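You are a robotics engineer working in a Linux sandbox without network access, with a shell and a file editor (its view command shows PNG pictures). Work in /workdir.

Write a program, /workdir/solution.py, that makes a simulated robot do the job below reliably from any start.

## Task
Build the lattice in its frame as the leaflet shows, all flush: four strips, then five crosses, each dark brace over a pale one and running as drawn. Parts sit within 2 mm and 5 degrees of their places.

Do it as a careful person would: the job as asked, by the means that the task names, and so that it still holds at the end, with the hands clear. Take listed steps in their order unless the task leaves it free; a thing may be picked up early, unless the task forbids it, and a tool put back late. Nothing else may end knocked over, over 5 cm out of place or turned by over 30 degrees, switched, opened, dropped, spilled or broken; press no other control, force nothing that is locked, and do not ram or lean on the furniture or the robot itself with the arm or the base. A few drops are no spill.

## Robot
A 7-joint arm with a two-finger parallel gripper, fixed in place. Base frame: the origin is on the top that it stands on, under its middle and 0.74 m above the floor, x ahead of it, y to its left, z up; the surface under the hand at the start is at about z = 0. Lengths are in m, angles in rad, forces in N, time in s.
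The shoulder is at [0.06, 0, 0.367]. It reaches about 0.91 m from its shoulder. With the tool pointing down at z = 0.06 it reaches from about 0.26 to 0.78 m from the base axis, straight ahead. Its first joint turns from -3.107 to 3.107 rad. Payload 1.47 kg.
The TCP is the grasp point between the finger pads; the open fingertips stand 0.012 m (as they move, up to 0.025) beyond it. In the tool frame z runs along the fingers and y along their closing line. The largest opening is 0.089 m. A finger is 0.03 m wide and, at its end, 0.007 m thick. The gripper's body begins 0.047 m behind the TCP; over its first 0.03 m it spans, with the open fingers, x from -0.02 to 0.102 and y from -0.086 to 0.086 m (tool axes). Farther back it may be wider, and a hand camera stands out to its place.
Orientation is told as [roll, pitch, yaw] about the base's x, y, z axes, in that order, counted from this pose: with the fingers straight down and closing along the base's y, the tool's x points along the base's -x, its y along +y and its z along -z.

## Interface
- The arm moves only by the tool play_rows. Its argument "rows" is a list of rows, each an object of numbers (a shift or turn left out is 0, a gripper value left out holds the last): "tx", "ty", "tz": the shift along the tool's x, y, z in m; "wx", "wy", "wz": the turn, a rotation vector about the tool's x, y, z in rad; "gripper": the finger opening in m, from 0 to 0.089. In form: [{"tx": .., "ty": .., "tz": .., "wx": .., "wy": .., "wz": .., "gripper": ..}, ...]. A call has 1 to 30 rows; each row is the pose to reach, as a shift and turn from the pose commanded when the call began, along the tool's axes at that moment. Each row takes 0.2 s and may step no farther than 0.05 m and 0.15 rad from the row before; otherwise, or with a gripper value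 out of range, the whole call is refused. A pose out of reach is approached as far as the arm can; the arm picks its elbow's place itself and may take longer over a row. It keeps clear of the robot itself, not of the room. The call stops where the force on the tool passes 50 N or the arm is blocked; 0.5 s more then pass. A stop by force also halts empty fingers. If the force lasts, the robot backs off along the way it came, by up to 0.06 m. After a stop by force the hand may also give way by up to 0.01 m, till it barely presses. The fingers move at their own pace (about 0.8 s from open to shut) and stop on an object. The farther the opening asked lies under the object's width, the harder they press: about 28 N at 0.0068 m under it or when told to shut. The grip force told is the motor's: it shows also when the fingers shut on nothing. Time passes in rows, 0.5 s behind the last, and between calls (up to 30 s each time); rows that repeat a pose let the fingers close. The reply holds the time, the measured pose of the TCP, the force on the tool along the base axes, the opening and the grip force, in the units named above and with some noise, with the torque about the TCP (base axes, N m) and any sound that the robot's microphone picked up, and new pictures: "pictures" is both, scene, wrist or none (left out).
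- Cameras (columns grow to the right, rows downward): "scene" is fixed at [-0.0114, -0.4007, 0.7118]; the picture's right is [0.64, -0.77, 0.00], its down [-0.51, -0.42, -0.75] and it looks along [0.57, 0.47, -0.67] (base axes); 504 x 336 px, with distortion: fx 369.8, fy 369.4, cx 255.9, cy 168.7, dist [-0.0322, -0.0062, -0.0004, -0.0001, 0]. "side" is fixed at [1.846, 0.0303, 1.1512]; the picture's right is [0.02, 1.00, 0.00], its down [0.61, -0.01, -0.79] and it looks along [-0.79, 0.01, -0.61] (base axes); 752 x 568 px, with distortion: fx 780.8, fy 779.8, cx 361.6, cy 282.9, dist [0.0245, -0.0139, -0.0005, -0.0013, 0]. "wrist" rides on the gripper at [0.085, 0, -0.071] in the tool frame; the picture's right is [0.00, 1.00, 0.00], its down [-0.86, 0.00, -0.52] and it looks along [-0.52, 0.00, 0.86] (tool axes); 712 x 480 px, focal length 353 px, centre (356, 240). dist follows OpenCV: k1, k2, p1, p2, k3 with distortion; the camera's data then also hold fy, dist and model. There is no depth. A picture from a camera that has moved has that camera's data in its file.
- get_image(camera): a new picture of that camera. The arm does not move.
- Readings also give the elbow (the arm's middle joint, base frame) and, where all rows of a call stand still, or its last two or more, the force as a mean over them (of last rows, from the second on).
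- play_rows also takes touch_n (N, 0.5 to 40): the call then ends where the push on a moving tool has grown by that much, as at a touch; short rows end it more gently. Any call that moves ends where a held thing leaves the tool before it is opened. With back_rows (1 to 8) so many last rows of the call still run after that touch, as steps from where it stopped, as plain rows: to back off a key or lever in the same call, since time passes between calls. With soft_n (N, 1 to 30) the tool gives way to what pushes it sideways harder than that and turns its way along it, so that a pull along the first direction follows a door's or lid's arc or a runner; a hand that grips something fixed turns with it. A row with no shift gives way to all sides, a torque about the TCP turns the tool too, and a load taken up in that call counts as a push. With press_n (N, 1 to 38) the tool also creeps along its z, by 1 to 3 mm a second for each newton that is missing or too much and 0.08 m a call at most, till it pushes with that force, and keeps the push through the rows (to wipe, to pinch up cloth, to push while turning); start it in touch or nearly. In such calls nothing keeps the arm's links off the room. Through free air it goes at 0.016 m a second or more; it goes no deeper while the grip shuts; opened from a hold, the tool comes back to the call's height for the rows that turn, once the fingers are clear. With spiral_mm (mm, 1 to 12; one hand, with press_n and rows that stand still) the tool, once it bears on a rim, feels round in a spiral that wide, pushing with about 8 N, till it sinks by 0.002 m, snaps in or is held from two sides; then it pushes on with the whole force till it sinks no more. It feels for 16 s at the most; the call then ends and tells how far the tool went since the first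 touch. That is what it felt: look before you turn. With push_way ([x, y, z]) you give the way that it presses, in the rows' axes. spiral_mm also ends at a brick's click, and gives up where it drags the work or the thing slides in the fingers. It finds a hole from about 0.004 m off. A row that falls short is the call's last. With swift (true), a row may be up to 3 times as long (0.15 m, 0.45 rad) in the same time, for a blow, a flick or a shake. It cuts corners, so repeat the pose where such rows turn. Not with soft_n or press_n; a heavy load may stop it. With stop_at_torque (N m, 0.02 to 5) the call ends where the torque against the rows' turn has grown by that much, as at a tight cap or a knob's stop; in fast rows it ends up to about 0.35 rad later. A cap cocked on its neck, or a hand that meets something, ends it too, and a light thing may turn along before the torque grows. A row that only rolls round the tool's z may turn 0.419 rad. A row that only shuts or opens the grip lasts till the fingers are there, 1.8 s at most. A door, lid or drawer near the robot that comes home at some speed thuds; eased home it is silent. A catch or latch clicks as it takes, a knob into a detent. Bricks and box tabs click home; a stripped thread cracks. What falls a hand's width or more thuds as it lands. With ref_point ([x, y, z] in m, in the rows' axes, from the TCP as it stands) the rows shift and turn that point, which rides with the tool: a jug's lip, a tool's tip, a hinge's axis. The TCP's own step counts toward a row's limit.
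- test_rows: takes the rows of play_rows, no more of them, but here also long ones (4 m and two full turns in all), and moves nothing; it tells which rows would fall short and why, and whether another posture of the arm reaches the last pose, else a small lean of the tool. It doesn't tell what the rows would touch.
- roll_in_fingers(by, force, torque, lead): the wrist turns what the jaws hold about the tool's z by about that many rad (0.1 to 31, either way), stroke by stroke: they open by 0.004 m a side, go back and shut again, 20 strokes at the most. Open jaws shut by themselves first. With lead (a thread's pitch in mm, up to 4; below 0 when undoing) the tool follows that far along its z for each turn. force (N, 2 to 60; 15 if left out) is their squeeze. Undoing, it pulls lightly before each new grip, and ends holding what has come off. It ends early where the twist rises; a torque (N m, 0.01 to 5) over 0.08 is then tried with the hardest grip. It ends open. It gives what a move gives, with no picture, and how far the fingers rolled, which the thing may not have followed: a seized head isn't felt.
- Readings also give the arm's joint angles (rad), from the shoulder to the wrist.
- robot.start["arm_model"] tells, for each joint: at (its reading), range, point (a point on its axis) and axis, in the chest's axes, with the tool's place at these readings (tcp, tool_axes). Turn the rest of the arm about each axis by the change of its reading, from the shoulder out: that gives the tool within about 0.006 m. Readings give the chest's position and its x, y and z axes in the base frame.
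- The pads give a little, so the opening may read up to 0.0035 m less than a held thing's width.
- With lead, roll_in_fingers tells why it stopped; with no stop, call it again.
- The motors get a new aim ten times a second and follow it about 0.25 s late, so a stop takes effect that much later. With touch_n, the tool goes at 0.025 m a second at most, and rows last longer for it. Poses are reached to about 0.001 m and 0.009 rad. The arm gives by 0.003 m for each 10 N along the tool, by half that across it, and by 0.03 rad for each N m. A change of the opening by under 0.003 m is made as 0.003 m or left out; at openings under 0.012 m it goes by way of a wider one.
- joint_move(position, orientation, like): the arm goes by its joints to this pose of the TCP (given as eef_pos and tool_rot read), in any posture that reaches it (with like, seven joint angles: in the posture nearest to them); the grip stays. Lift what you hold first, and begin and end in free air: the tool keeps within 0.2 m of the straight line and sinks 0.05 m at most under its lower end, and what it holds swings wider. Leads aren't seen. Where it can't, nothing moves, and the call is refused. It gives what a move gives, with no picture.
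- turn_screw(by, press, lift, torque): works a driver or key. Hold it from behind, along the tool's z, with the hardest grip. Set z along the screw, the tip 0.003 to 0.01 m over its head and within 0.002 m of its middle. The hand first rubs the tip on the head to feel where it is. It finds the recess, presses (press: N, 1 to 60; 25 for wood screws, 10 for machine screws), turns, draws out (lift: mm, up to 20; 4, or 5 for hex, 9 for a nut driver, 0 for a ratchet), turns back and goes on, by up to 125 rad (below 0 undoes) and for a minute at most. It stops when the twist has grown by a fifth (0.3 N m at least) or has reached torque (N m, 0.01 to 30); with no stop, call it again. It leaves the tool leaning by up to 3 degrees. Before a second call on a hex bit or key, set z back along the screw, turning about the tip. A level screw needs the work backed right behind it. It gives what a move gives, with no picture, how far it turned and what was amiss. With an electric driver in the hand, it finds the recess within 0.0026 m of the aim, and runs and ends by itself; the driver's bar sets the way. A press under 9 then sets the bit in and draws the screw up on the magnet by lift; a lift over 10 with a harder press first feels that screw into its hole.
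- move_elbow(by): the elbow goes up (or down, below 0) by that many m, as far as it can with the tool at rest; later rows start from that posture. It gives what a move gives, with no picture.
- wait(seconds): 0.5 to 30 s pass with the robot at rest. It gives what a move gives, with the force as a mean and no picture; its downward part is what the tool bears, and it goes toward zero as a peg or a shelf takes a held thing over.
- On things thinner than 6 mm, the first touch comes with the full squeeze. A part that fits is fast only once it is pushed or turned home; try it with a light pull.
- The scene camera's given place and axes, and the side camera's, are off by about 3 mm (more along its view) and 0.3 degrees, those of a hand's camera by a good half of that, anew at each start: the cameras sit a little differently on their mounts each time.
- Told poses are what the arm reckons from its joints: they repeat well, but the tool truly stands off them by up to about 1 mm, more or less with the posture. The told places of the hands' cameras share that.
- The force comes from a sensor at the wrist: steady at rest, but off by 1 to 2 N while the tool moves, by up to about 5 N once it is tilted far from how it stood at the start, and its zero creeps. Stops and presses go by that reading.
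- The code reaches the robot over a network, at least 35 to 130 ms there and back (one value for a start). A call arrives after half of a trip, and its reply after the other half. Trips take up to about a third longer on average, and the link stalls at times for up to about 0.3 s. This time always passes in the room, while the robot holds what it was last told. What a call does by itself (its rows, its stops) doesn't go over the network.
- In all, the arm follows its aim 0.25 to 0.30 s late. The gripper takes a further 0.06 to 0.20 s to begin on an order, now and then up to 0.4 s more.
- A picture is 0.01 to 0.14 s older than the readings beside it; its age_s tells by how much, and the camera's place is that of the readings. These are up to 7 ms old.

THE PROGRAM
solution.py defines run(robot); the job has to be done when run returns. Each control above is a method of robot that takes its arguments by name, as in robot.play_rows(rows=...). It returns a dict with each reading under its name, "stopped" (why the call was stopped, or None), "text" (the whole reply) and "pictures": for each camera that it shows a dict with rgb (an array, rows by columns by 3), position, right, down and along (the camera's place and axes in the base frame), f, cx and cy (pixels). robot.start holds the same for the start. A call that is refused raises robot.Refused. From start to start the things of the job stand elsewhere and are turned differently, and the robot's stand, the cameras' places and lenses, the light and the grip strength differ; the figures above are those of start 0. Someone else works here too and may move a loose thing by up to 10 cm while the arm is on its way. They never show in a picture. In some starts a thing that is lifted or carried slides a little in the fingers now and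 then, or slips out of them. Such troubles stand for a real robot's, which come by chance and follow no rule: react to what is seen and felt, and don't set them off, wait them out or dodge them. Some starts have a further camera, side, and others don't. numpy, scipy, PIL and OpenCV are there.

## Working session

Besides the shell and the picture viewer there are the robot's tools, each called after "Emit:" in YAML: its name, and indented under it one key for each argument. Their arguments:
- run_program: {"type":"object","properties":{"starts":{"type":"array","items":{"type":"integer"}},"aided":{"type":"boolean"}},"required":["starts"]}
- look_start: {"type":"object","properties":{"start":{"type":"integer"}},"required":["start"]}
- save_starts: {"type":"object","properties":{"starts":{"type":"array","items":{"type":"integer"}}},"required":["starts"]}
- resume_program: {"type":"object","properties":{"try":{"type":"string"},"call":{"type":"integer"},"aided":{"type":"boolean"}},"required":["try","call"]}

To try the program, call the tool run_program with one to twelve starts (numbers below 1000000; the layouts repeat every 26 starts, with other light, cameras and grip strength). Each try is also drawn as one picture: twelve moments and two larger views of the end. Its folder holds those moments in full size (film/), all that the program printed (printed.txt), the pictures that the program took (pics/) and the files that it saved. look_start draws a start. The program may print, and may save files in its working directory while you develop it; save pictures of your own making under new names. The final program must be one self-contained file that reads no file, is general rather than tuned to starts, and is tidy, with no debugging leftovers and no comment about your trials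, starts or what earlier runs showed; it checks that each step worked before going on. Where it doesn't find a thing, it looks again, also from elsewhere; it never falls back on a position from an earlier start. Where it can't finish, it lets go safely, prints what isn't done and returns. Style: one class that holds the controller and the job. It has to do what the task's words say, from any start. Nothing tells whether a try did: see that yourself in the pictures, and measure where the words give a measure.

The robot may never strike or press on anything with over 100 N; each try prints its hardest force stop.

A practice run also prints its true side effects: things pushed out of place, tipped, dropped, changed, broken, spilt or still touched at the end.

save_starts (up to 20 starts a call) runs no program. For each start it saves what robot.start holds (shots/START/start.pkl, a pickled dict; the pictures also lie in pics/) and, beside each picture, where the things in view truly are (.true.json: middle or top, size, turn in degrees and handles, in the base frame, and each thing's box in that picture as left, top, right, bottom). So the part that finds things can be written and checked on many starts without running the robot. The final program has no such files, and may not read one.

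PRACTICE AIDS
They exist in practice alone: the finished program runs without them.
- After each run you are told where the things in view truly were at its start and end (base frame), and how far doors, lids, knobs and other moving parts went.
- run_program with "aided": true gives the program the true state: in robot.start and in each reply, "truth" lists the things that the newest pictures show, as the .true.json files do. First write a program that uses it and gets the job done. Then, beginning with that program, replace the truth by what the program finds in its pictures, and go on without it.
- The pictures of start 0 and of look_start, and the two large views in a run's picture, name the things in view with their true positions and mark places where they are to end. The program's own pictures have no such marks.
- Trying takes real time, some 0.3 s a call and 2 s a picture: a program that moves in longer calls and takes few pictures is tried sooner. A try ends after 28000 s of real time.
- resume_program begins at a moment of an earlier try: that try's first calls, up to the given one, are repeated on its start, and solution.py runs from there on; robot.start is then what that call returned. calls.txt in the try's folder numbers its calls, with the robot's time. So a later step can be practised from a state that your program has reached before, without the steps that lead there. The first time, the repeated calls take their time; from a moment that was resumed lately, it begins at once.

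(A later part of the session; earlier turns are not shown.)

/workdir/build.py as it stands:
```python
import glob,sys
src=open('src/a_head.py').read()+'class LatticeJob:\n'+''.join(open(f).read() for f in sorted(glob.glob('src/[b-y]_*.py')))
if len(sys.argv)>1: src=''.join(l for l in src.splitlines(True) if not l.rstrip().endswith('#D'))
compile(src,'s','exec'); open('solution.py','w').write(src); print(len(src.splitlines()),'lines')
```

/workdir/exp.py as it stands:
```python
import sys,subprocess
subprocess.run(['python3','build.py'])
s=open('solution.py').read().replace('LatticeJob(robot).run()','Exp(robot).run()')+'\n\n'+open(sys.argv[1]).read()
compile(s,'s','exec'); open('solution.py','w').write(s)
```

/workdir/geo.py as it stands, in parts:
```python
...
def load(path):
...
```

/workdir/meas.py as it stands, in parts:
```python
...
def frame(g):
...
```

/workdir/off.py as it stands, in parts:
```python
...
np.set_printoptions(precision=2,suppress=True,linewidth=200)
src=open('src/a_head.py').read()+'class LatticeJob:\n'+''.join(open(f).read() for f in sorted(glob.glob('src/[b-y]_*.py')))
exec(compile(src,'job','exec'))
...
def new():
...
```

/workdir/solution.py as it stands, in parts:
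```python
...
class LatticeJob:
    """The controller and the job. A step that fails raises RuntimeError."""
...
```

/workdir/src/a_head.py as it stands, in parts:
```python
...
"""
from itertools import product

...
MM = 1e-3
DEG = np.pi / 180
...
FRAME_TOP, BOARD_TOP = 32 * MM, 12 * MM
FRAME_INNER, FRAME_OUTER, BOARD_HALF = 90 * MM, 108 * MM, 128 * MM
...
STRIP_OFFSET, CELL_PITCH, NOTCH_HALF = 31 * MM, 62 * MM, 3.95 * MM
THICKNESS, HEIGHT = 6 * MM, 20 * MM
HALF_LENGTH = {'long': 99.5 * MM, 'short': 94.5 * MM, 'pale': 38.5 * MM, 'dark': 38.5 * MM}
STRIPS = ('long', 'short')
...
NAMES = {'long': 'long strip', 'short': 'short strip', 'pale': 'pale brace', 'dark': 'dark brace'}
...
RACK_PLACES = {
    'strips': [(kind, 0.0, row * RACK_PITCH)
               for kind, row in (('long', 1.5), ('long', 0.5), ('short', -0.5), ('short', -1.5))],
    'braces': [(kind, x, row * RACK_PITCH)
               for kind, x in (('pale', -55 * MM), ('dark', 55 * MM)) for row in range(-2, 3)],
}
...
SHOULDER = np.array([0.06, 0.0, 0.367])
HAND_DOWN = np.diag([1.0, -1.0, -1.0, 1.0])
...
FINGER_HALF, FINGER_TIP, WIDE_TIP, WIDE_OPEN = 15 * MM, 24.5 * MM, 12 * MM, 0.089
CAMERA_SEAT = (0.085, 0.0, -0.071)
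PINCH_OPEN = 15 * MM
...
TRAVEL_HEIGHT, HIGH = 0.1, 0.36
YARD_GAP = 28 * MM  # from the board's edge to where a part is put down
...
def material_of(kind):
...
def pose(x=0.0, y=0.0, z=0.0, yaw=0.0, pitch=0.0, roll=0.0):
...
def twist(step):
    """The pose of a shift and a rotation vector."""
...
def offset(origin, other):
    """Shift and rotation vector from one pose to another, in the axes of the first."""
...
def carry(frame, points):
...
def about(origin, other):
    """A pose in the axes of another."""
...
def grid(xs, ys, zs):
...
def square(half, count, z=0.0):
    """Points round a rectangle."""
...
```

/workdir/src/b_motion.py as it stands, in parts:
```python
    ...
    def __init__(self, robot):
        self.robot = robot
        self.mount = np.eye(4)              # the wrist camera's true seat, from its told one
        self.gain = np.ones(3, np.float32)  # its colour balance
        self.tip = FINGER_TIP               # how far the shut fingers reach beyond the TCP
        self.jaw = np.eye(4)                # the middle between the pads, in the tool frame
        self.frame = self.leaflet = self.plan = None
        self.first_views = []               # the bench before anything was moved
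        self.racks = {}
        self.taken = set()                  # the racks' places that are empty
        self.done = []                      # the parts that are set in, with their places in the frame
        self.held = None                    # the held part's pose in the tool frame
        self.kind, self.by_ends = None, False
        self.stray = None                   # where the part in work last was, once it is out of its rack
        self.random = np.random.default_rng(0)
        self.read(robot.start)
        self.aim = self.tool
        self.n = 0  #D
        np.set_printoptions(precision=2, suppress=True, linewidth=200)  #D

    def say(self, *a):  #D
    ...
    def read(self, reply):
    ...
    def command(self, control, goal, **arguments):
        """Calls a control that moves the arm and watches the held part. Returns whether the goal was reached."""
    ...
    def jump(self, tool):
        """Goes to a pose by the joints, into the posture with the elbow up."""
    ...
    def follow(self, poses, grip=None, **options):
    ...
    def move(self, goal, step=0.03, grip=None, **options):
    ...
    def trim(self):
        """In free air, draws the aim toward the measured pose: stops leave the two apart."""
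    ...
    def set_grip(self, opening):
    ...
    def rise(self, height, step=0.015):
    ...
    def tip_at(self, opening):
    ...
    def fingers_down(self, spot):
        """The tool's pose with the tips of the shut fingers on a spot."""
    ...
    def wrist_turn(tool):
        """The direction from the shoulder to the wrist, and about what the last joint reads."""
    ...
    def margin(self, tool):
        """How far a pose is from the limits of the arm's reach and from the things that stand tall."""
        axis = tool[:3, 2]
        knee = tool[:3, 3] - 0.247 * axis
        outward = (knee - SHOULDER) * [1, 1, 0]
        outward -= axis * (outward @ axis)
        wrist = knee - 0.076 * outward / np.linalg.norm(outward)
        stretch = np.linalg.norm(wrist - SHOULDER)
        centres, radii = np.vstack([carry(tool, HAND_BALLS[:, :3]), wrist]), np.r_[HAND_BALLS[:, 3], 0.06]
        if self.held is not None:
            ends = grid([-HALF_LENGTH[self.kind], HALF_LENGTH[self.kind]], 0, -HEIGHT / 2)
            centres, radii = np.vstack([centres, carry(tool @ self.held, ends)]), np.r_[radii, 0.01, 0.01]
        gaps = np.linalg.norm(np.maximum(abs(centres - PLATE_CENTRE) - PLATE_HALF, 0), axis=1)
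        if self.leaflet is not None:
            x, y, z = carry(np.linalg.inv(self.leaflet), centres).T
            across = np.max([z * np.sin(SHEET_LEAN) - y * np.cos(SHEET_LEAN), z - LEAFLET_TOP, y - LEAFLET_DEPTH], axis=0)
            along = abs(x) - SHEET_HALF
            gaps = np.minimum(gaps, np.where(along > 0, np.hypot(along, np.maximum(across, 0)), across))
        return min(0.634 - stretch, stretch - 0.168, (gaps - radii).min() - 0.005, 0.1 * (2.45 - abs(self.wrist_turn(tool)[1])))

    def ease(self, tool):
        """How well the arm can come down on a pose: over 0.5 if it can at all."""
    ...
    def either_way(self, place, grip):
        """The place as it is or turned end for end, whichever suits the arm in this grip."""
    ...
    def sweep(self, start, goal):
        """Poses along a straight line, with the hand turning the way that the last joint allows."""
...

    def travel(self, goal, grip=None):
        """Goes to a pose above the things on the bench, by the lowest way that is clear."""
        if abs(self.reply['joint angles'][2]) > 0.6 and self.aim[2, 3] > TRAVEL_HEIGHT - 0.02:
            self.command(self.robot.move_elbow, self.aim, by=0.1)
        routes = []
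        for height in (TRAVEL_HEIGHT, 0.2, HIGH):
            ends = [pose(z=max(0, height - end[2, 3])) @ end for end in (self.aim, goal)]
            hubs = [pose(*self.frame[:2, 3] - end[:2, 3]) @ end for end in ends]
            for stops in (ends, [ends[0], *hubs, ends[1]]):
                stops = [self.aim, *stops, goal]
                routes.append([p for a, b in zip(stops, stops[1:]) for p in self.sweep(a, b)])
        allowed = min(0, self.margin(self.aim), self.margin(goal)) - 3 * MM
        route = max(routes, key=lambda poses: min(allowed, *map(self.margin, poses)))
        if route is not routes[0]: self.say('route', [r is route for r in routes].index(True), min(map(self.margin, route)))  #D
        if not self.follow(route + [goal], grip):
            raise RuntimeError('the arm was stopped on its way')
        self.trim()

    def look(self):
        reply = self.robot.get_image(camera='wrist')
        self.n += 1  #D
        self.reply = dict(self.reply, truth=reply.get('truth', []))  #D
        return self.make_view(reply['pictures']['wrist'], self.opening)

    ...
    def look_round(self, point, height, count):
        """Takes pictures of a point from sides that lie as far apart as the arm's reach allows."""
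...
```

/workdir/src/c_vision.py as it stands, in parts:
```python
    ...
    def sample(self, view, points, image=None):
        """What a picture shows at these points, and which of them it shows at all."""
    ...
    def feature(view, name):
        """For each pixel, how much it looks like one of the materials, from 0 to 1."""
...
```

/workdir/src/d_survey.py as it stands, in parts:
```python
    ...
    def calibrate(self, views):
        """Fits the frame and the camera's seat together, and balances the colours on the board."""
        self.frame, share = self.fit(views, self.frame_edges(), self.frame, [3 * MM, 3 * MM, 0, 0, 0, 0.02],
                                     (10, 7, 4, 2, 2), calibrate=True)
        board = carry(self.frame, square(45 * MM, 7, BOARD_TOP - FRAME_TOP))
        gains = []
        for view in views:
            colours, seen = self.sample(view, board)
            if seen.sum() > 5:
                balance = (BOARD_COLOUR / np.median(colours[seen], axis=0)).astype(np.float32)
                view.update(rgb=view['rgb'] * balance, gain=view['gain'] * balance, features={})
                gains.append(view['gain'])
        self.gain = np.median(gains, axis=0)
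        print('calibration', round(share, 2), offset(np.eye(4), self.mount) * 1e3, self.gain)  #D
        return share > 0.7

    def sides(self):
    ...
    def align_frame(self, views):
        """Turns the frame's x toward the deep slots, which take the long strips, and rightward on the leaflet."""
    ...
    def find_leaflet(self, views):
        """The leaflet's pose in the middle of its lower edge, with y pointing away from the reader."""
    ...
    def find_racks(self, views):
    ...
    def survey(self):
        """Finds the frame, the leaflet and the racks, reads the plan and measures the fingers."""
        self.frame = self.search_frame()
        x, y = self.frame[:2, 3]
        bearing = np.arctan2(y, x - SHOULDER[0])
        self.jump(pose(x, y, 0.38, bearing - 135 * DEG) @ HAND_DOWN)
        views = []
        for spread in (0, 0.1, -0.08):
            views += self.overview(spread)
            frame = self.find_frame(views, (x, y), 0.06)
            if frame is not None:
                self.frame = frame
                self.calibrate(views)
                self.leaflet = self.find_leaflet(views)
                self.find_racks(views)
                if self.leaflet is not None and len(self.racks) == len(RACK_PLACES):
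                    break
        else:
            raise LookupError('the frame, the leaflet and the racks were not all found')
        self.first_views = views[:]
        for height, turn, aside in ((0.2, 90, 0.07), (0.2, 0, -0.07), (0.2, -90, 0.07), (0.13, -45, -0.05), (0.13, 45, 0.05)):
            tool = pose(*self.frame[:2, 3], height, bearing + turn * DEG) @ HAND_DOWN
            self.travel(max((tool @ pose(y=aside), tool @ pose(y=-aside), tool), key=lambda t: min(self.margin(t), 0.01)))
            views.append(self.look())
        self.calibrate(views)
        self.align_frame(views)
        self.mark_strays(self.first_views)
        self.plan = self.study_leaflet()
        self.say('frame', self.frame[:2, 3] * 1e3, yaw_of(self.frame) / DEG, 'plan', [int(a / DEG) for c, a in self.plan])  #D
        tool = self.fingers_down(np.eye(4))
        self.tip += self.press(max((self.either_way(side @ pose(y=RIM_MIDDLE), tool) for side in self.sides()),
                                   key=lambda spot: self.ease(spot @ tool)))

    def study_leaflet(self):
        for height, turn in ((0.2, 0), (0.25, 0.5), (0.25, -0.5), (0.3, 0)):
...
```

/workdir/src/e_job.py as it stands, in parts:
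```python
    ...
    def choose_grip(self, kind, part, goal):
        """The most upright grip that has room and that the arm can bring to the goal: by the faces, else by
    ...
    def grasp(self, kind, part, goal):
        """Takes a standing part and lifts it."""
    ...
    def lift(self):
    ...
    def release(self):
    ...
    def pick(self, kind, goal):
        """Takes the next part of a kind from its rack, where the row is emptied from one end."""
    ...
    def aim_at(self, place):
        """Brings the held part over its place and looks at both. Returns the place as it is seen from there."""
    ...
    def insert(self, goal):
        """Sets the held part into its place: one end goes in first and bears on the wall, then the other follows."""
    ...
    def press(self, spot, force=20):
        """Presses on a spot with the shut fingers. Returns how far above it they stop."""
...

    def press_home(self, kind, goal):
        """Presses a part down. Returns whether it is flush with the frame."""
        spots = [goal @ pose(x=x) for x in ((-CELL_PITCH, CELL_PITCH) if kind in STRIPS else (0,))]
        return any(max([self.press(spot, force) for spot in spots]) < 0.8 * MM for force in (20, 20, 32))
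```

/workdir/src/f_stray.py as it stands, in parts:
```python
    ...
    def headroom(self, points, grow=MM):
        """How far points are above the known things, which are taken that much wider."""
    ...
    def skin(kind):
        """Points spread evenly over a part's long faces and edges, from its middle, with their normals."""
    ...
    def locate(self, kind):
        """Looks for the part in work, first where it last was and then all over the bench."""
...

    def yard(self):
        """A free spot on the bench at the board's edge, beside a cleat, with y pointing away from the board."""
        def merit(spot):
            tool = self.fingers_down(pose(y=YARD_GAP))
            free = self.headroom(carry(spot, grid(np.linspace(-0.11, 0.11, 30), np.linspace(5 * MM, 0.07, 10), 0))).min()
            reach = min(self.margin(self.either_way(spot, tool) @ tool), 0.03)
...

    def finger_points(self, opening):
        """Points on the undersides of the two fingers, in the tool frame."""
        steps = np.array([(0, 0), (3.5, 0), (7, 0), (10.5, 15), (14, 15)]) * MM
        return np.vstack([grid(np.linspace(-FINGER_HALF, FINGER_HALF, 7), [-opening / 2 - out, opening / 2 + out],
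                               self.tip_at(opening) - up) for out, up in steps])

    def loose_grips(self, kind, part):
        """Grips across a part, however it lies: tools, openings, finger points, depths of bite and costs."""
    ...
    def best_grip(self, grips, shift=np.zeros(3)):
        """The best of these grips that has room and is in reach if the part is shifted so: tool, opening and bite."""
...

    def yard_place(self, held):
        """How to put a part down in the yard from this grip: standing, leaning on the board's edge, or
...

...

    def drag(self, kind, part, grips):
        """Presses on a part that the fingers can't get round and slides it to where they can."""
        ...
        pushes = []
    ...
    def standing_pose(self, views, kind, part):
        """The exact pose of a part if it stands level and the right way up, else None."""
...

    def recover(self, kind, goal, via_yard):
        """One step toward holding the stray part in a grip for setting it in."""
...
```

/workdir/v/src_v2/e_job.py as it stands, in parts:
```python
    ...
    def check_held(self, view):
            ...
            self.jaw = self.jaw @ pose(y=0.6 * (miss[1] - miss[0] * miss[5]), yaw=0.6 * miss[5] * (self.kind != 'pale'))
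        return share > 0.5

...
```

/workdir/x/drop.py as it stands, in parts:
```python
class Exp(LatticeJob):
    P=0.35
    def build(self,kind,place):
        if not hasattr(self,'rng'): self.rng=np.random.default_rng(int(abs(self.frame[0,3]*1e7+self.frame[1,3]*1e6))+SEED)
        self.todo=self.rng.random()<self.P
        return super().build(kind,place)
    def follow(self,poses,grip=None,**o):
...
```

```bash
cd /workdir && cp -r src v/src_v3 && python3 - <<'E'
import re
s=open('src/f_stray.py').read()

# ---- yard
a=s.index("    def yard(self):"); b=s.index("    def finger_points")
s=s[:a]+s[b:]
s=s.replace("steps = np.array([(0, 0), (3.5, 0), (7, 0), (10.5, 15), (14, 15)]) * MM","steps = np.array([(0, 0), (3.5, 0), (7, 0), (10.5, 15), (14, 15), (36, 64)]) * MM")
a=s.index("    def yard_place(self, held):"); b=s.index("    def drag(self")
s=s[:a]+'''    def yards(self, kind):
        """Spots on the bench along the board's edges, with y pointing outward, each with a merit for room and reach."""
        grip, half = self.fingers_down(pose(y=YARD_GAP)), HALF_LENGTH[kind] + 0.015
        for side, x in product(self.sides(), np.arange(-90, 91, 30) * MM):
            yard = side @ pose(x, BOARD_HALF, -FRAME_TOP)
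            free = self.headroom(carry(yard, grid(np.linspace(-half, half, 30), np.linspace(5 * MM, 0.07, 10), 0))).min() > -MM
            reach = min(self.margin(self.either_way(yard, grip) @ grip), 0.03)
            yield yard, 4 * free + 4 * (reach > 0) + reach + 0.1 * np.linalg.norm(yard[:2, 3] - self.leaflet[:2, 3])

    def yard_place(self, kind, held, opening):
        """The best way to put a part down from this grip: standing, else leaning on the board's edge, else
        flat or so tilted that it falls flat. Returns a merit, the tool's pose and the spot if the part leans."""
        leaning = pose(z=BOARD_TOP, roll=60 * DEG) @ pose(y=THICKNESS / 2, z=3.5 * MM)
        places = [(1, pose(y=YARD_GAP, z=HEIGHT)), (0.6, leaning), (0, pose(y=YARD_GAP, z=2 * MM, roll=152 * DEG)),
                  (0, pose(y=YARD_GAP - 5 * MM, z=THICKNESS / 2, roll=90 * DEG))]
        fingers, ways = self.finger_points(opening + 4 * MM), []
        for (yard, merit), (worth, place), yaw in product(self.yards(kind), places, (0, np.pi)):
            tool = yard @ place @ pose(yaw=yaw) @ np.linalg.inv(held)
            if tool[2, 2] < -0.5:
                sunk = max(0, -self.headroom(carry(tool, fingers)).min())
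                reach = min(self.ease(tool), self.ease(tool @ pose(z=-0.04)))
                merit += worth - (place is leaning and sunk > 2.5 * MM) - 20 * sunk + 10 * reach - (tool[2, 2] > -0.75)
                ways.append((merit, tool, yard if place is leaning else None))
        return max(ways, key=lambda way: way[0])

    def set_down(self):
        """Puts the held part down beside the board, by feel."""
        _, tool, yard = self.yard_place(self.kind, self.held, self.opening)
        self.say('SET DOWN merit %.2f' % _, 'leans' if yard is not None else '', 'tool %.0f' % np.degrees(np.arccos(min(1, -tool[2, 2]))), tool[:3, 3] * 1e3)  #D
        self.travel(tool @ pose(z=-0.04))
        self.move(tool @ pose(z=5 * MM if yard is None else 2 * MM), 3 * MM, touch_n=4)
        self.say('   short by %.1f' % (-offset(tool, self.tool)[2] * 1e3))  #D
        self.release()
        if yard is not None:
            self.push_upright(yard)

    def push_upright(self, yard):
        """Pushes the foot of a part that leans on the board's edge till the part stands."""
        grip = self.fingers_down(np.eye(4))
        tool = self.either_way(yard @ pose(y=FINGER_HALF, yaw=np.pi / 2), grip) @ grip

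        def at(y, z):
            return pose(*y * yard[:3, 1] + [0, 0, z]) @ tool

        self.travel(at(0.025, 0.03), 0.0)
        self.move(at(0.025, 1.5 * MM), 3 * MM, touch_n=4)
        self.move(at(4 * MM, 1.5 * MM), 1.5 * MM, touch_n=3)
        self.say('   foot at %.1f' % ((self.tool[:3, 3] - tool[:3, 3]) @ yard[:3, 1] * 1e3))  #D
        self.move(pose(*4 * MM * yard[:3, 1]) @ self.aim, 2 * MM)
        self.rise(0.06, 0.01)

    @staticmethod
    def squared(held, width):
        """A part's pose in the tool frame once the pads have turned it flat against them."""
        middle = carry(held, [0, 0, -HEIGHT / 2]) * [1, 0, 1]
        across = 2 if width > (HEIGHT + THICKNESS) / 2 else 1
        turn = Rotation.align_vectors([[0, np.sign(held[1, across]), 0]], [held[:3, across]])[0].as_rotvec()
        return twist(np.r_[middle, turn]) @ pose(*-held[:3, 3]) @ held @ pose(z=HEIGHT / 2)

    def take_anyhow(self, kind, part, tool, opening, bite):
        """Takes a part in a grip across it. Returns whether the fingers got down round it."""
        tool = max((tool, tool @ pose(yaw=np.pi)), key=lambda way: 100 * (self.ease(way) > 0.5) + self.yard_place(
            kind, self.squared(about(way, part), opening - 9 * MM), opening - 9 * MM)[0])
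        self.say('ANYHOW', offset(part, tool)[:3] * 1e3, 'lean %.0f' % np.degrees(np.arccos(min(1, -tool[2, 2]))), 'opening %.1f bite %.1f' % (opening * 1e3, bite * 1e3))  #D
        self.travel(tool @ pose(z=-0.035), opening)
        self.move(tool @ pose(z=0.5 * MM), 2.5 * MM, touch_n=3)
        if offset(tool, self.tool)[2] < 3 * MM - bite:
            self.say('   short by %.1f' % (-offset(tool, self.tool)[2] * 1e3))  #D
            self.move(tool @ pose(z=-0.03), 0.01)
            return False
        self.set_grip(0.0)
        self.say('   width %.1f short by %.1f' % (self.opening * 1e3, -offset(tool, self.tool)[2] * 1e3))  #D
        if self.opening < 3 * MM:
            self.release()
            return False
        self.kind, self.by_ends, self.held = kind, False, self.squared(about(tool, part), self.opening)
        self.lift()
        return True

'''+s[b:]

a=s.index("    def recover(self")
s=s[:a]+'''    def fallen_in(self, kind, part):
        """The open place that a part has come to stand in or over, with the part's pose there; or None."""
        for step in self.todo:
            miss = about(self.frame @ step[1], part)
            if step[0] == kind and miss[2, 2] > 0.95 and np.hypot(*miss[:2, 3]) < 4 * MM and abs(miss[1, 0]) < 0.08:
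                return step
        return None

    def recover(self, step, afresh):
        """One move toward having the stray part in place, or in a grip for setting it in.

        With afresh it is taken as it comes and put down beside the board.
        """
        kind, goal = step[0], self.frame @ step[1]
        part, views = self.locate(kind)
        self.stray = part[:3, 3]
        filled = self.fallen_in(kind, part)
        if filled is not None and not afresh and part[2, 3] < FRAME_TOP + 8 * MM:
            self.finish(filled, self.frame @ filled[1])
            return
        standing = None if afresh else self.standing_pose(views, kind, part)
        if standing is not None and self.choose_grip(kind, standing, goal) is not None:
            self.grasp(kind, standing, goal)
            return
        grips = self.loose_grips(kind, part)
        grip = self.best_grip(grips)
        if grip is not None and self.take_anyhow(kind, part, *grip):
            self.set_down()
        else:
            self.drag(kind, part, grips)
'''
s=s.replace('"""The open place that a part has come to stand in or over, with the part\'s pose there; or None."""','"""The open step whose place a part has come to stand in, or None."""')
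s=s.replace("""            miss = about(self.frame @ step[1], part)
            if step[0] == kind and miss[2, 2] > 0.95 and np.hypot(*miss[:2, 3]) < 4 * MM and abs(miss[1, 0]) < 0.08:
""","""            miss = about(self.frame @ step[1], part)
            aligned = miss[2, 2] > 0.95 and abs(miss[1, 0]) < 0.08
            if step[0] == kind and aligned and np.hypot(*miss[:2, 3]) < 4 * MM and miss[2, 3] < 8 * MM:
""").replace("if filled is not None and not afresh and part[2, 3] < FRAME_TOP + 8 * MM:","if filled is not None and not afresh:")
s+="\n"
open('src/f_stray.py','w').write(s)
E
sed -n 1,5p src/g_run.py
```

```text
    # ------------------------------------------------------------------ the job

    def back_off(self):
        """After a failed step: draws the hand straight up, and puts down what it still holds."""
        self.aim = self.tool
```

```bash
cd /workdir && python3 - <<'E'
s=open('src/f_stray.py').read()
a=s.index("    def yard_place(self"); b=s.index("    def set_down")
s=s[:a]+'''    def yard_place(self, kind, held, opening):
        """The best way to put a part down from this grip: standing, else leaning on the board's edge, else so tilted
        that it falls on its face, else as it hangs. Returns a merit, the tool's pose and the spot if the part leans."""
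        leaning = pose(z=BOARD_TOP, roll=60 * DEG) @ pose(y=THICKNESS / 2, z=3.5 * MM)
        places = [(1, pose(y=YARD_GAP, z=HEIGHT)), (0.6, leaning), (0.3, pose(y=YARD_GAP, z=2 * MM, roll=152 * DEG))]
        for hanging in (HAND_DOWN @ held, pose(yaw=np.pi) @ HAND_DOWN @ held):
            x, y, z = carry(hanging, self.skin(kind)[:, :3] - [0, 0, HEIGHT / 2]).T
            places.append((0, pose(-x.mean(), YARD_GAP + 5 * MM - y.mean(), -z.min()) @ hanging))
        fingers, ways = self.finger_points(opening + 4 * MM), []
        for (yard, merit), (worth, place), yaw in product(self.yards(kind), places, (0, np.pi)):
            tool = yard @ place @ pose(yaw=yaw) @ np.linalg.inv(held)
            if tool[2, 2] < -0.75:
                sunk = max(0, -self.headroom(carry(tool, fingers)).min())
                reach = min(self.ease(tool), self.ease(tool @ pose(z=-0.04)))
                merit += worth - (place is leaning and sunk > 2.5 * MM) - 20 * sunk + 10 * reach
                ways.append((merit, tool, yard if place is leaning else None))
        return max(ways, key=lambda way: way[0])

'''+s[b:]
open('src/f_stray.py','w').write(s)

s=open('src/b_motion.py').read()
s=s.replace("""        self.done = []                      # the parts that are set in, with their places in the frame
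""","""        self.todo, self.done = [], []       # the steps: each a kind of part with its place in the frame
""")
s=s.replace("""        return min(0.634 - stretch, stretch - 0.168, (gaps - radii).min() - 0.005, 0.1 * (2.45 - abs(self.wrist_turn(tool)[1])))
""","""        return min(0.634 - stretch, stretch - 0.168, (gaps - radii).min() - 0.005,
                   0.1 * (2.45 - abs(self.wrist_turn(tool)[1])), 10 * (carry(tool, CAMERA_CORNER)[2] - FRAME_TOP - 3 * MM))
""")
a=s.index("    def travel(self"); b=s.index("    def look(self)")
s=s[:a]+'''    def route(self, goal):
        """The lowest clear way to a pose, above the things on the bench."""
        routes = []
        for height in (TRAVEL_HEIGHT, 0.2, HIGH):
            ends = [pose(z=max(0, height - end[2, 3])) @ end for end in (self.aim, goal)]
            hubs = [pose(*self.frame[:2, 3] - end[:2, 3]) @ end for end in ends]
            for stops in (ends, [ends[0], *hubs, ends[1]]):
                stops = [self.aim, *stops, goal]
                routes.append([p for a, b in zip(stops, stops[1:]) for p in self.sweep(a, b)] + [goal])
        allowed = min(0, self.margin(self.aim), self.margin(goal)) - 3 * MM
        return max(routes, key=lambda poses: min(allowed, *map(self.margin, poses)))

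    def untangle(self):
        """Goes high above the frame and there, by the joints, back into the usual posture."""
        self.say('UNTANGLE', self.reply['joint angles'])  #D
        x, y = self.frame[:2, 3]
        self.rise(0.2)
        self.move(pose(*[x, y, HIGH] - self.aim[:3, 3]) @ self.aim)
        self.jump(pose(x, y, HIGH, np.arctan2(y, x - SHOULDER[0])) @ HAND_DOWN)

    def travel(self, goal, grip=None):
        if abs(self.reply['joint angles'][2]) > 0.6 and self.aim[2, 3] > TRAVEL_HEIGHT - 0.02:
            self.command(self.robot.move_elbow, self.aim, by=0.1)
        if not self.follow(self.route(goal), grip):
            self.untangle()
            if not self.follow(self.route(goal), grip):
                raise RuntimeError('the arm was stopped on its way')
        self.trim()

'''+s[b:]
open('src/b_motion.py','w').write(s)

s=open('src/a_head.py').read()
s=s.replace("CAMERA_SEAT = (0.085, 0.0, -0.071)","CAMERA_SEAT, CAMERA_CORNER = (0.085, 0.0, -0.071), (0.102, 0.0, -0.047)")
s=s.replace("from itertools import product","from contextlib import suppress\nfrom itertools import product")
open('src/a_head.py','w').write(s)

open('src/g_run.py','w').write('''    # ------------------------------------------------------------------ the job

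    def steps(self, plan):
        strips = [('long', pose(y=y)) for y in (STRIP_OFFSET, -STRIP_OFFSET)]
        strips += [('short', pose(x=x, yaw=np.pi / 2)) for x in (STRIP_OFFSET, -STRIP_OFFSET)]
        return (strips + [('pale', pose(*cell, yaw=-way)) for cell, way in plan]
                + [('dark', pose(*cell, yaw=way)) for cell, way in plan])

    def finish(self, step, goal):
        """Presses a part home, and counts its step as done if it is flush."""
        if not self.press_home(step[0], goal):
            raise RuntimeError('it is not flush')
        self.todo = [other for other in self.todo if other is not step]
        self.done.append(step)
        self.stray = None

    def back_off(self):
        """After a failed step: draws the hand straight up, and puts down what it still holds."""
        self.aim = self.tool
        self.rise(min(self.aim[2, 3] + 0.025, 0.2), 3 * MM)
        self.rise(TRAVEL_HEIGHT)
        if self.held is not None:
            self.set_down()

    def build(self):
        """Gets the next part into its place, whatever befalls it on the way."""
        step, count = self.todo[0], len(self.done)
        kind, place = step
        failures, upset, afresh = 0, False, False
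        for _ in range(40):
            try:
                if upset:
                    self.back_off()
                    upset = False
                if self.stray is None:
                    self.pick(kind, self.frame @ place)
                else:
                    self.recover(step, afresh)
                    afresh = False
                if self.held is not None:
                    goal = self.aim_at(place)
                    self.insert(goal)
                    self.finish(step, goal)
                if len(self.done) > count:
                    return
            except RuntimeError as trouble:
                print(f'Trouble with a {NAMES[kind]}: {trouble}.')
                failures, upset, afresh = failures + 1, True, failures % 3 == 2
        raise RuntimeError(f'a {NAMES[kind]} could not be set in')

    def in_sight(self, views, step):
        """Whether the pictures show a part's upper edge in its place."""
        kind, place = step
        along = np.linspace(8 * MM, HALF_LENGTH[kind] - 6 * MM, 12)
        shares = []
        for side in (-1, 1):
            edge = carry(self.frame @ place, grid(side * along, 0, 0))
            values, seen = map(np.concatenate, zip(*[self.sample(v, edge, self.feature(v, material_of(kind))) for v in views]))
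            shares.append(values[seen].mean() if seen.any() else 0)
        print('   in sight', kind, np.round(shares, 2))  #D
        return min(shares) > 0.4

    def inspect(self):
        """Feels the strips' crossings and looks at the lattice. A part that is not seen in place is taken up again."""
        for corner in square(STRIP_OFFSET, 2):
            if not self.press_flush([self.frame @ pose(*corner)]):
                raise RuntimeError('the lattice is not flush')
        views = self.look_round(self.frame[:3, 3], 0.2, 3)
        for step in [step for step in self.done if not self.in_sight(views, step)]:
            self.done = [other for other in self.done if other is not step]
            self.todo, self.stray = [step], carry(self.frame, step[1][:3, 3])
            self.build()

    def let_go(self):
        """Leaves the hand empty and clear of the work."""
        with suppress(RuntimeError):
            if self.held is not None:
                self.back_off()
        with suppress(RuntimeError):
            self.aim = self.tool
            if self.held is not None:
                self.move(pose(z=-self.aim[2, 3]) @ self.aim, 5 * MM, touch_n=4)
                self.release()
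            self.rise(0.2)

    def run(self):
        try:
            self.todo = self.steps(self.survey())
            while self.todo:
                self.build()
            self.inspect()
            print('The lattice is built.')
        except (LookupError, RuntimeError) as trouble:
            left = ', '.join(NAMES[kind] for kind, _ in self.todo) or ('the last check' if self.done else 'the whole lattice')
            print(f'Stopped: {trouble}. Not done: {left}.')
        self.let_go()


def run(robot):
    import sys, io  #D
    sys.stdout, out = open('log.txt', 'w', buffering=1), sys.stdout  #D
    LatticeJob(robot).run()
    sys.stdout = out; print(''.join(l for l in open('log.txt') if 'Stopped' in l or 'Trouble' in l or 'built' in l)[-600:])  #D
''')

s=open('src/e_job.py').read()
a=s.index("    def press_home")
s=s[:a]+'''    def press_flush(self, spots):
        """Presses on some spots, harder if need be. Returns whether they all are level with the frame."""
        return any(max([self.press(spot, force) for spot in spots]) < 0.8 * MM for force in (20, 20, 32))

'''
s+="\n" if False else ""
open('src/e_job.py','w').write(s)
s=open('src/g_run.py').read()
s=s.replace("""        if not self.press_home(step[0], goal):
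""","""        if not self.press_flush([goal @ pose(x=x) for x in ((-CELL_PITCH, CELL_PITCH) if step[0] in STRIPS else (0,))]):
""")
open('src/g_run.py','w').write(s)

s=open('src/d_survey.py').read()
s=s.replace('''"""Finds the frame, the leaflet and the racks, reads the plan and measures the fingers."""''','''"""Finds the frame, the leaflet and the racks, and measures the fingers. Returns the leaflet's plan."""''')
s=s.replace("""                self.calibrate(views)
                self.leaflet = self.find_leaflet(views)
                self.find_racks(views)
                if self.leaflet is not None and len(self.racks) == len(RACK_PLACES):
""","""                fitted = self.calibrate(views)
                self.leaflet = self.find_leaflet(views)
                self.find_racks(views)
                if fitted and self.leaflet is not None and len(self.racks) == len(RACK_PLACES):
""")
s=s.replace("""        self.calibrate(views)
        self.align_frame(views)
""","""        if not self.calibrate(views):
            raise LookupError('the frame could not be measured')
        self.align_frame(views)
""")
s=s.replace("self.plan = self.study_leaflet()","plan = self.study_leaflet()").replace("for c, a in self.plan])","for c, a in plan])")
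s=s.replace("""                                   key=lambda spot: self.ease(spot @ tool)))
""","""                                   key=lambda spot: self.ease(spot @ tool)))
        return plan
""")
s=s.replace("return share > 0.7","return share > 0.5")
s=s.replace('''"""Fits the frame and the camera's seat together, and balances the colours on the board."""''','''"""Fits the frame and the camera's seat together, and balances the colours. Returns whether the frame fits."""''')
open('src/d_survey.py','w').write(s)
s=open('src/b_motion.py').read()
s=s.replace("self.frame = self.leaflet = self.plan = None","self.frame = self.leaflet = None")
open('src/b_motion.py','w').write(s)
E
grep -h "^calibration" runs/01[1-9]*/log.txt runs/02*/log.txt | awk '{print $2}' | sort | uniq -c | tr '\n' ' '; for d in runs/017* runs/018* runs/023*; do grep -m1 "touch " $d/log.txt | grep -v stop; grep -m1 "  touch " $d/log.txt; done; python3 build.py
cat > oy.py <<'E'
from off import *
import pickle
R=pickle.load(open('v/layouts.pkl','rb'))
for s,L in R.items():
    if L is None or L['leaflet'] is None: continue
    j=new(); j.jaw=np.eye(4); j.__dict__.update(L); out=[]; t0=time.time()
    for kind,along,pitch in (('long',0,0),('long',.087,0),('long',-.087,0),('long',.04,14),('dark',0,0),('dark',.026,0),('dark',0,24)):
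        part=pose(0,0,.003,roll=np.pi/2)@pose(z=HEIGHT/2)
        tool=pose(along,0,.0005,pitch=pitch*DEG)@HAND_DOWN@pose(z=-j.tip_at(.03)); 
        if pitch: tool=pose(z=.015*np.sin(pitch*DEG))@tool
        j.kind=kind
        res=[j.yard_place(kind,j.squared(about(t,part),.02),.02) for t in (tool,tool@pose(yaw=np.pi))]
        out.append('/'.join('%.2f%s'%(r[0],'L' if r[2] is not None else '-') for r in res))
    print(s,' '.join(out),'%.2fs'%((time.time()-t0)/14))
E
python3 oy.py
```

```text
      2 0.93       2 0.94       4 0.95       7 0.96       8 0.97       8 0.98       5 0.99       2 1.0 [24 54s]   touch 0.1 F [-3.9  -2.12 11.11]
[24 54s]   touch 0.1 F [-3.9  -2.12 11.11]
[24 50s]   touch -0.2 F [-4.37 -1.32 11.37]
[24 50s]   touch -0.2 F [-4.37 -1.32 11.37]
[24 52s]   touch -0.1 F [-4.33 -1.37 10.61]
[24 52s]   touch -0.1 F [-4.33 -1.37 10.61]
[24 52s]   touch -0.4 F [-3.15 -1.05  8.16]
[24 52s]   touch -0.4 F [-3.15 -1.05  8.16]
[24 49s]   touch -0.1 F [-4.09 -1.94 10.95]
[24 49s]   touch -0.1 F [-4.09 -1.94 10.95]
[24 51s]   touch -0.2 F [-4.21 -1.31 11.4 ]
[24 51s]   touch -0.2 F [-4.21 -1.31 11.4 ]
[24 52s]   touch -0.1 F [-4.06 -1.27 10.76]
[24 52s]   touch -0.1 F [-4.06 -1.27 10.76]
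[24 55s]   touch -0.1 F [-4.1  -1.75 11.51]
[24 55s]   touch -0.1 F [-4.1  -1.75 11.51]
[24 54s]   touch -0.1 F [-4.   -1.61 10.52]
[24 54s]   touch -0.1 F [-4.   -1.61 10.52]
[24 47s]   touch -0.4 F [-4.13 -1.9  10.82]
[24 47s]   touch -0.4 F [-4.13 -1.9  10.82]
[24 50s]   touch -0.2 F [-3.22 -1.02  8.74]
[24 50s]   touch -0.2 F [-3.22 -1.02  8.74]
1393 lines
0 18.67L/18.67L 18.67L/18.67L 18.66L/18.66L 18.67L/18.67L 18.67L/18.67L 18.67L/18.67L 18.09-/18.67L 0.14s
1 18.67L/18.67L 18.67L/18.67L 18.08-/18.08- 18.67L/18.67L 18.67L/18.67L 18.67L/18.67L 18.08-/18.67L 0.13s
2 18.67L/18.67L 18.67L/18.67L 18.08-/18.67L 18.67L/18.67L 18.67L/18.67L 18.67L/18.67L 18.08-/18.67L 0.13s
3 18.67L/18.67L 18.67L/18.67L 18.66L/18.67L 18.67L/18.67L 18.67L/18.67L 18.67L/18.67L 18.08-/18.67L 0.14s
4 18.67L/18.67L 18.66L/18.66L 18.67L/18.67L 18.65L/18.65L 18.68L/18.67L 18.68L/18.67L 18.09-/18.67L 0.14s
6 18.67L/18.67L 18.67L/18.67L 18.65L/18.65L 18.67L/18.67L 18.67L/18.67L 18.67L/18.67L 18.08-/18.67L 0.14s
7 18.67L/18.67L 18.67L/18.67L 18.08-/18.08- 18.67L/18.67L 18.67L/18.67L 18.67L/18.67L 18.08-/18.67L 0.14s
8 18.67L/18.67L 18.67L/18.67L 18.66L/18.67L 18.67L/18.67L 18.67L/18.67L 18.67L/18.67L 18.08-/18.67L 0.15s
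9 18.67L/18.67L 18.09-/18.09- 18.67L/18.67L 18.09-/18.09- 18.67L/18.67L 18.67L/18.67L 18.09-/18.67L 0.14s
10 18.66L/18.66L 18.67L/18.67L 18.08-/18.08- 18.67L/18.67L 18.67L/18.67L 18.67L/18.67L 18.08-/18.67L 0.14s
11 18.68L/18.68L 18.66L/18.66L 18.68L/18.68L 18.65L/18.65L 18.68L/18.68L 18.68L/18.68L 18.09-/18.67L 0.14s
13 18.67L/18.68L 18.67L/18.68L 18.65L/18.66L 18.67L/18.68L 18.67L/18.68L 18.67L/18.68L 18.09-/18.68L 0.15s
14 18.67L/18.67L 18.67L/18.67L 18.65L/18.66L 18.67L/18.67L 18.67L/18.67L 18.67L/18.67L 18.09-/18.67L 0.15s
15 18.67L/18.67L 18.67L/18.08- 18.67L/18.67L 18.67L/18.08- 18.67L/18.67L 18.67L/18.67L 18.08-/18.65L 0.14s
16 18.67L/18.67L 18.67L/18.67L 18.66L/18.67L 18.67L/18.67L 18.67L/18.67L 18.67L/18.67L 18.09-/18.67L 0.15s
17 18.67L/18.67L 18.67L/18.67L 18.66L/18.66L 18.67L/18.67L 18.67L/18.67L 18.67L/18.67L 18.09-/18.67L 0.14s
18 18.67L/18.67L 18.67L/18.67L 18.09-/18.67L 18.67L/18.67L 18.67L/18.67L 18.67L/18.67L 18.09-/18.67L 0.15s
20 18.68L/18.68L 18.68L/18.09- 18.68L/18.68L 18.68L/18.09- 18.68L/18.68L 18.68L/18.68L 18.09-/18.66L 0.14s
21 18.67L/18.67L 18.09-/18.09- 18.67L/18.67L 18.09-/18.09- 18.67L/18.67L 18.67L/18.67L 18.09-/18.65L 0.14s
22 18.67L/18.67L 18.08-/18.08- 18.67L/18.67L 18.08-/18.08- 18.67L/18.67L 18.67L/18.67L 18.08-/18.08- 0.13s
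23 18.67L/18.67L 18.67L/18.67L 18.08-/18.67L 18.67L/18.67L 18.67L/18.67L 18.67L/18.67L 18.08-/18.67L 0.14s
24 18.67L/18.67L 18.66L/18.66L 18.67L/18.67L 18.65L/18.65L 18.67L/18.67L 18.67L/18.67L 18.09-/18.67L 0.14s
25 18.67L/18.67L 18.67L/18.66L 18.67L/18.67L 18.67L/18.67L 18.67L/18.67L 18.67L/18.67L 18.09-/18.67L 0.13s
```

```bash
cd /workdir && sed -i 's/def build(self,kind,place):/def build(self):/; s/super().build(kind,place)/super().build()/' x/drop.py && python3 exp.py x/drop.py
```

```text
1393 lines
```

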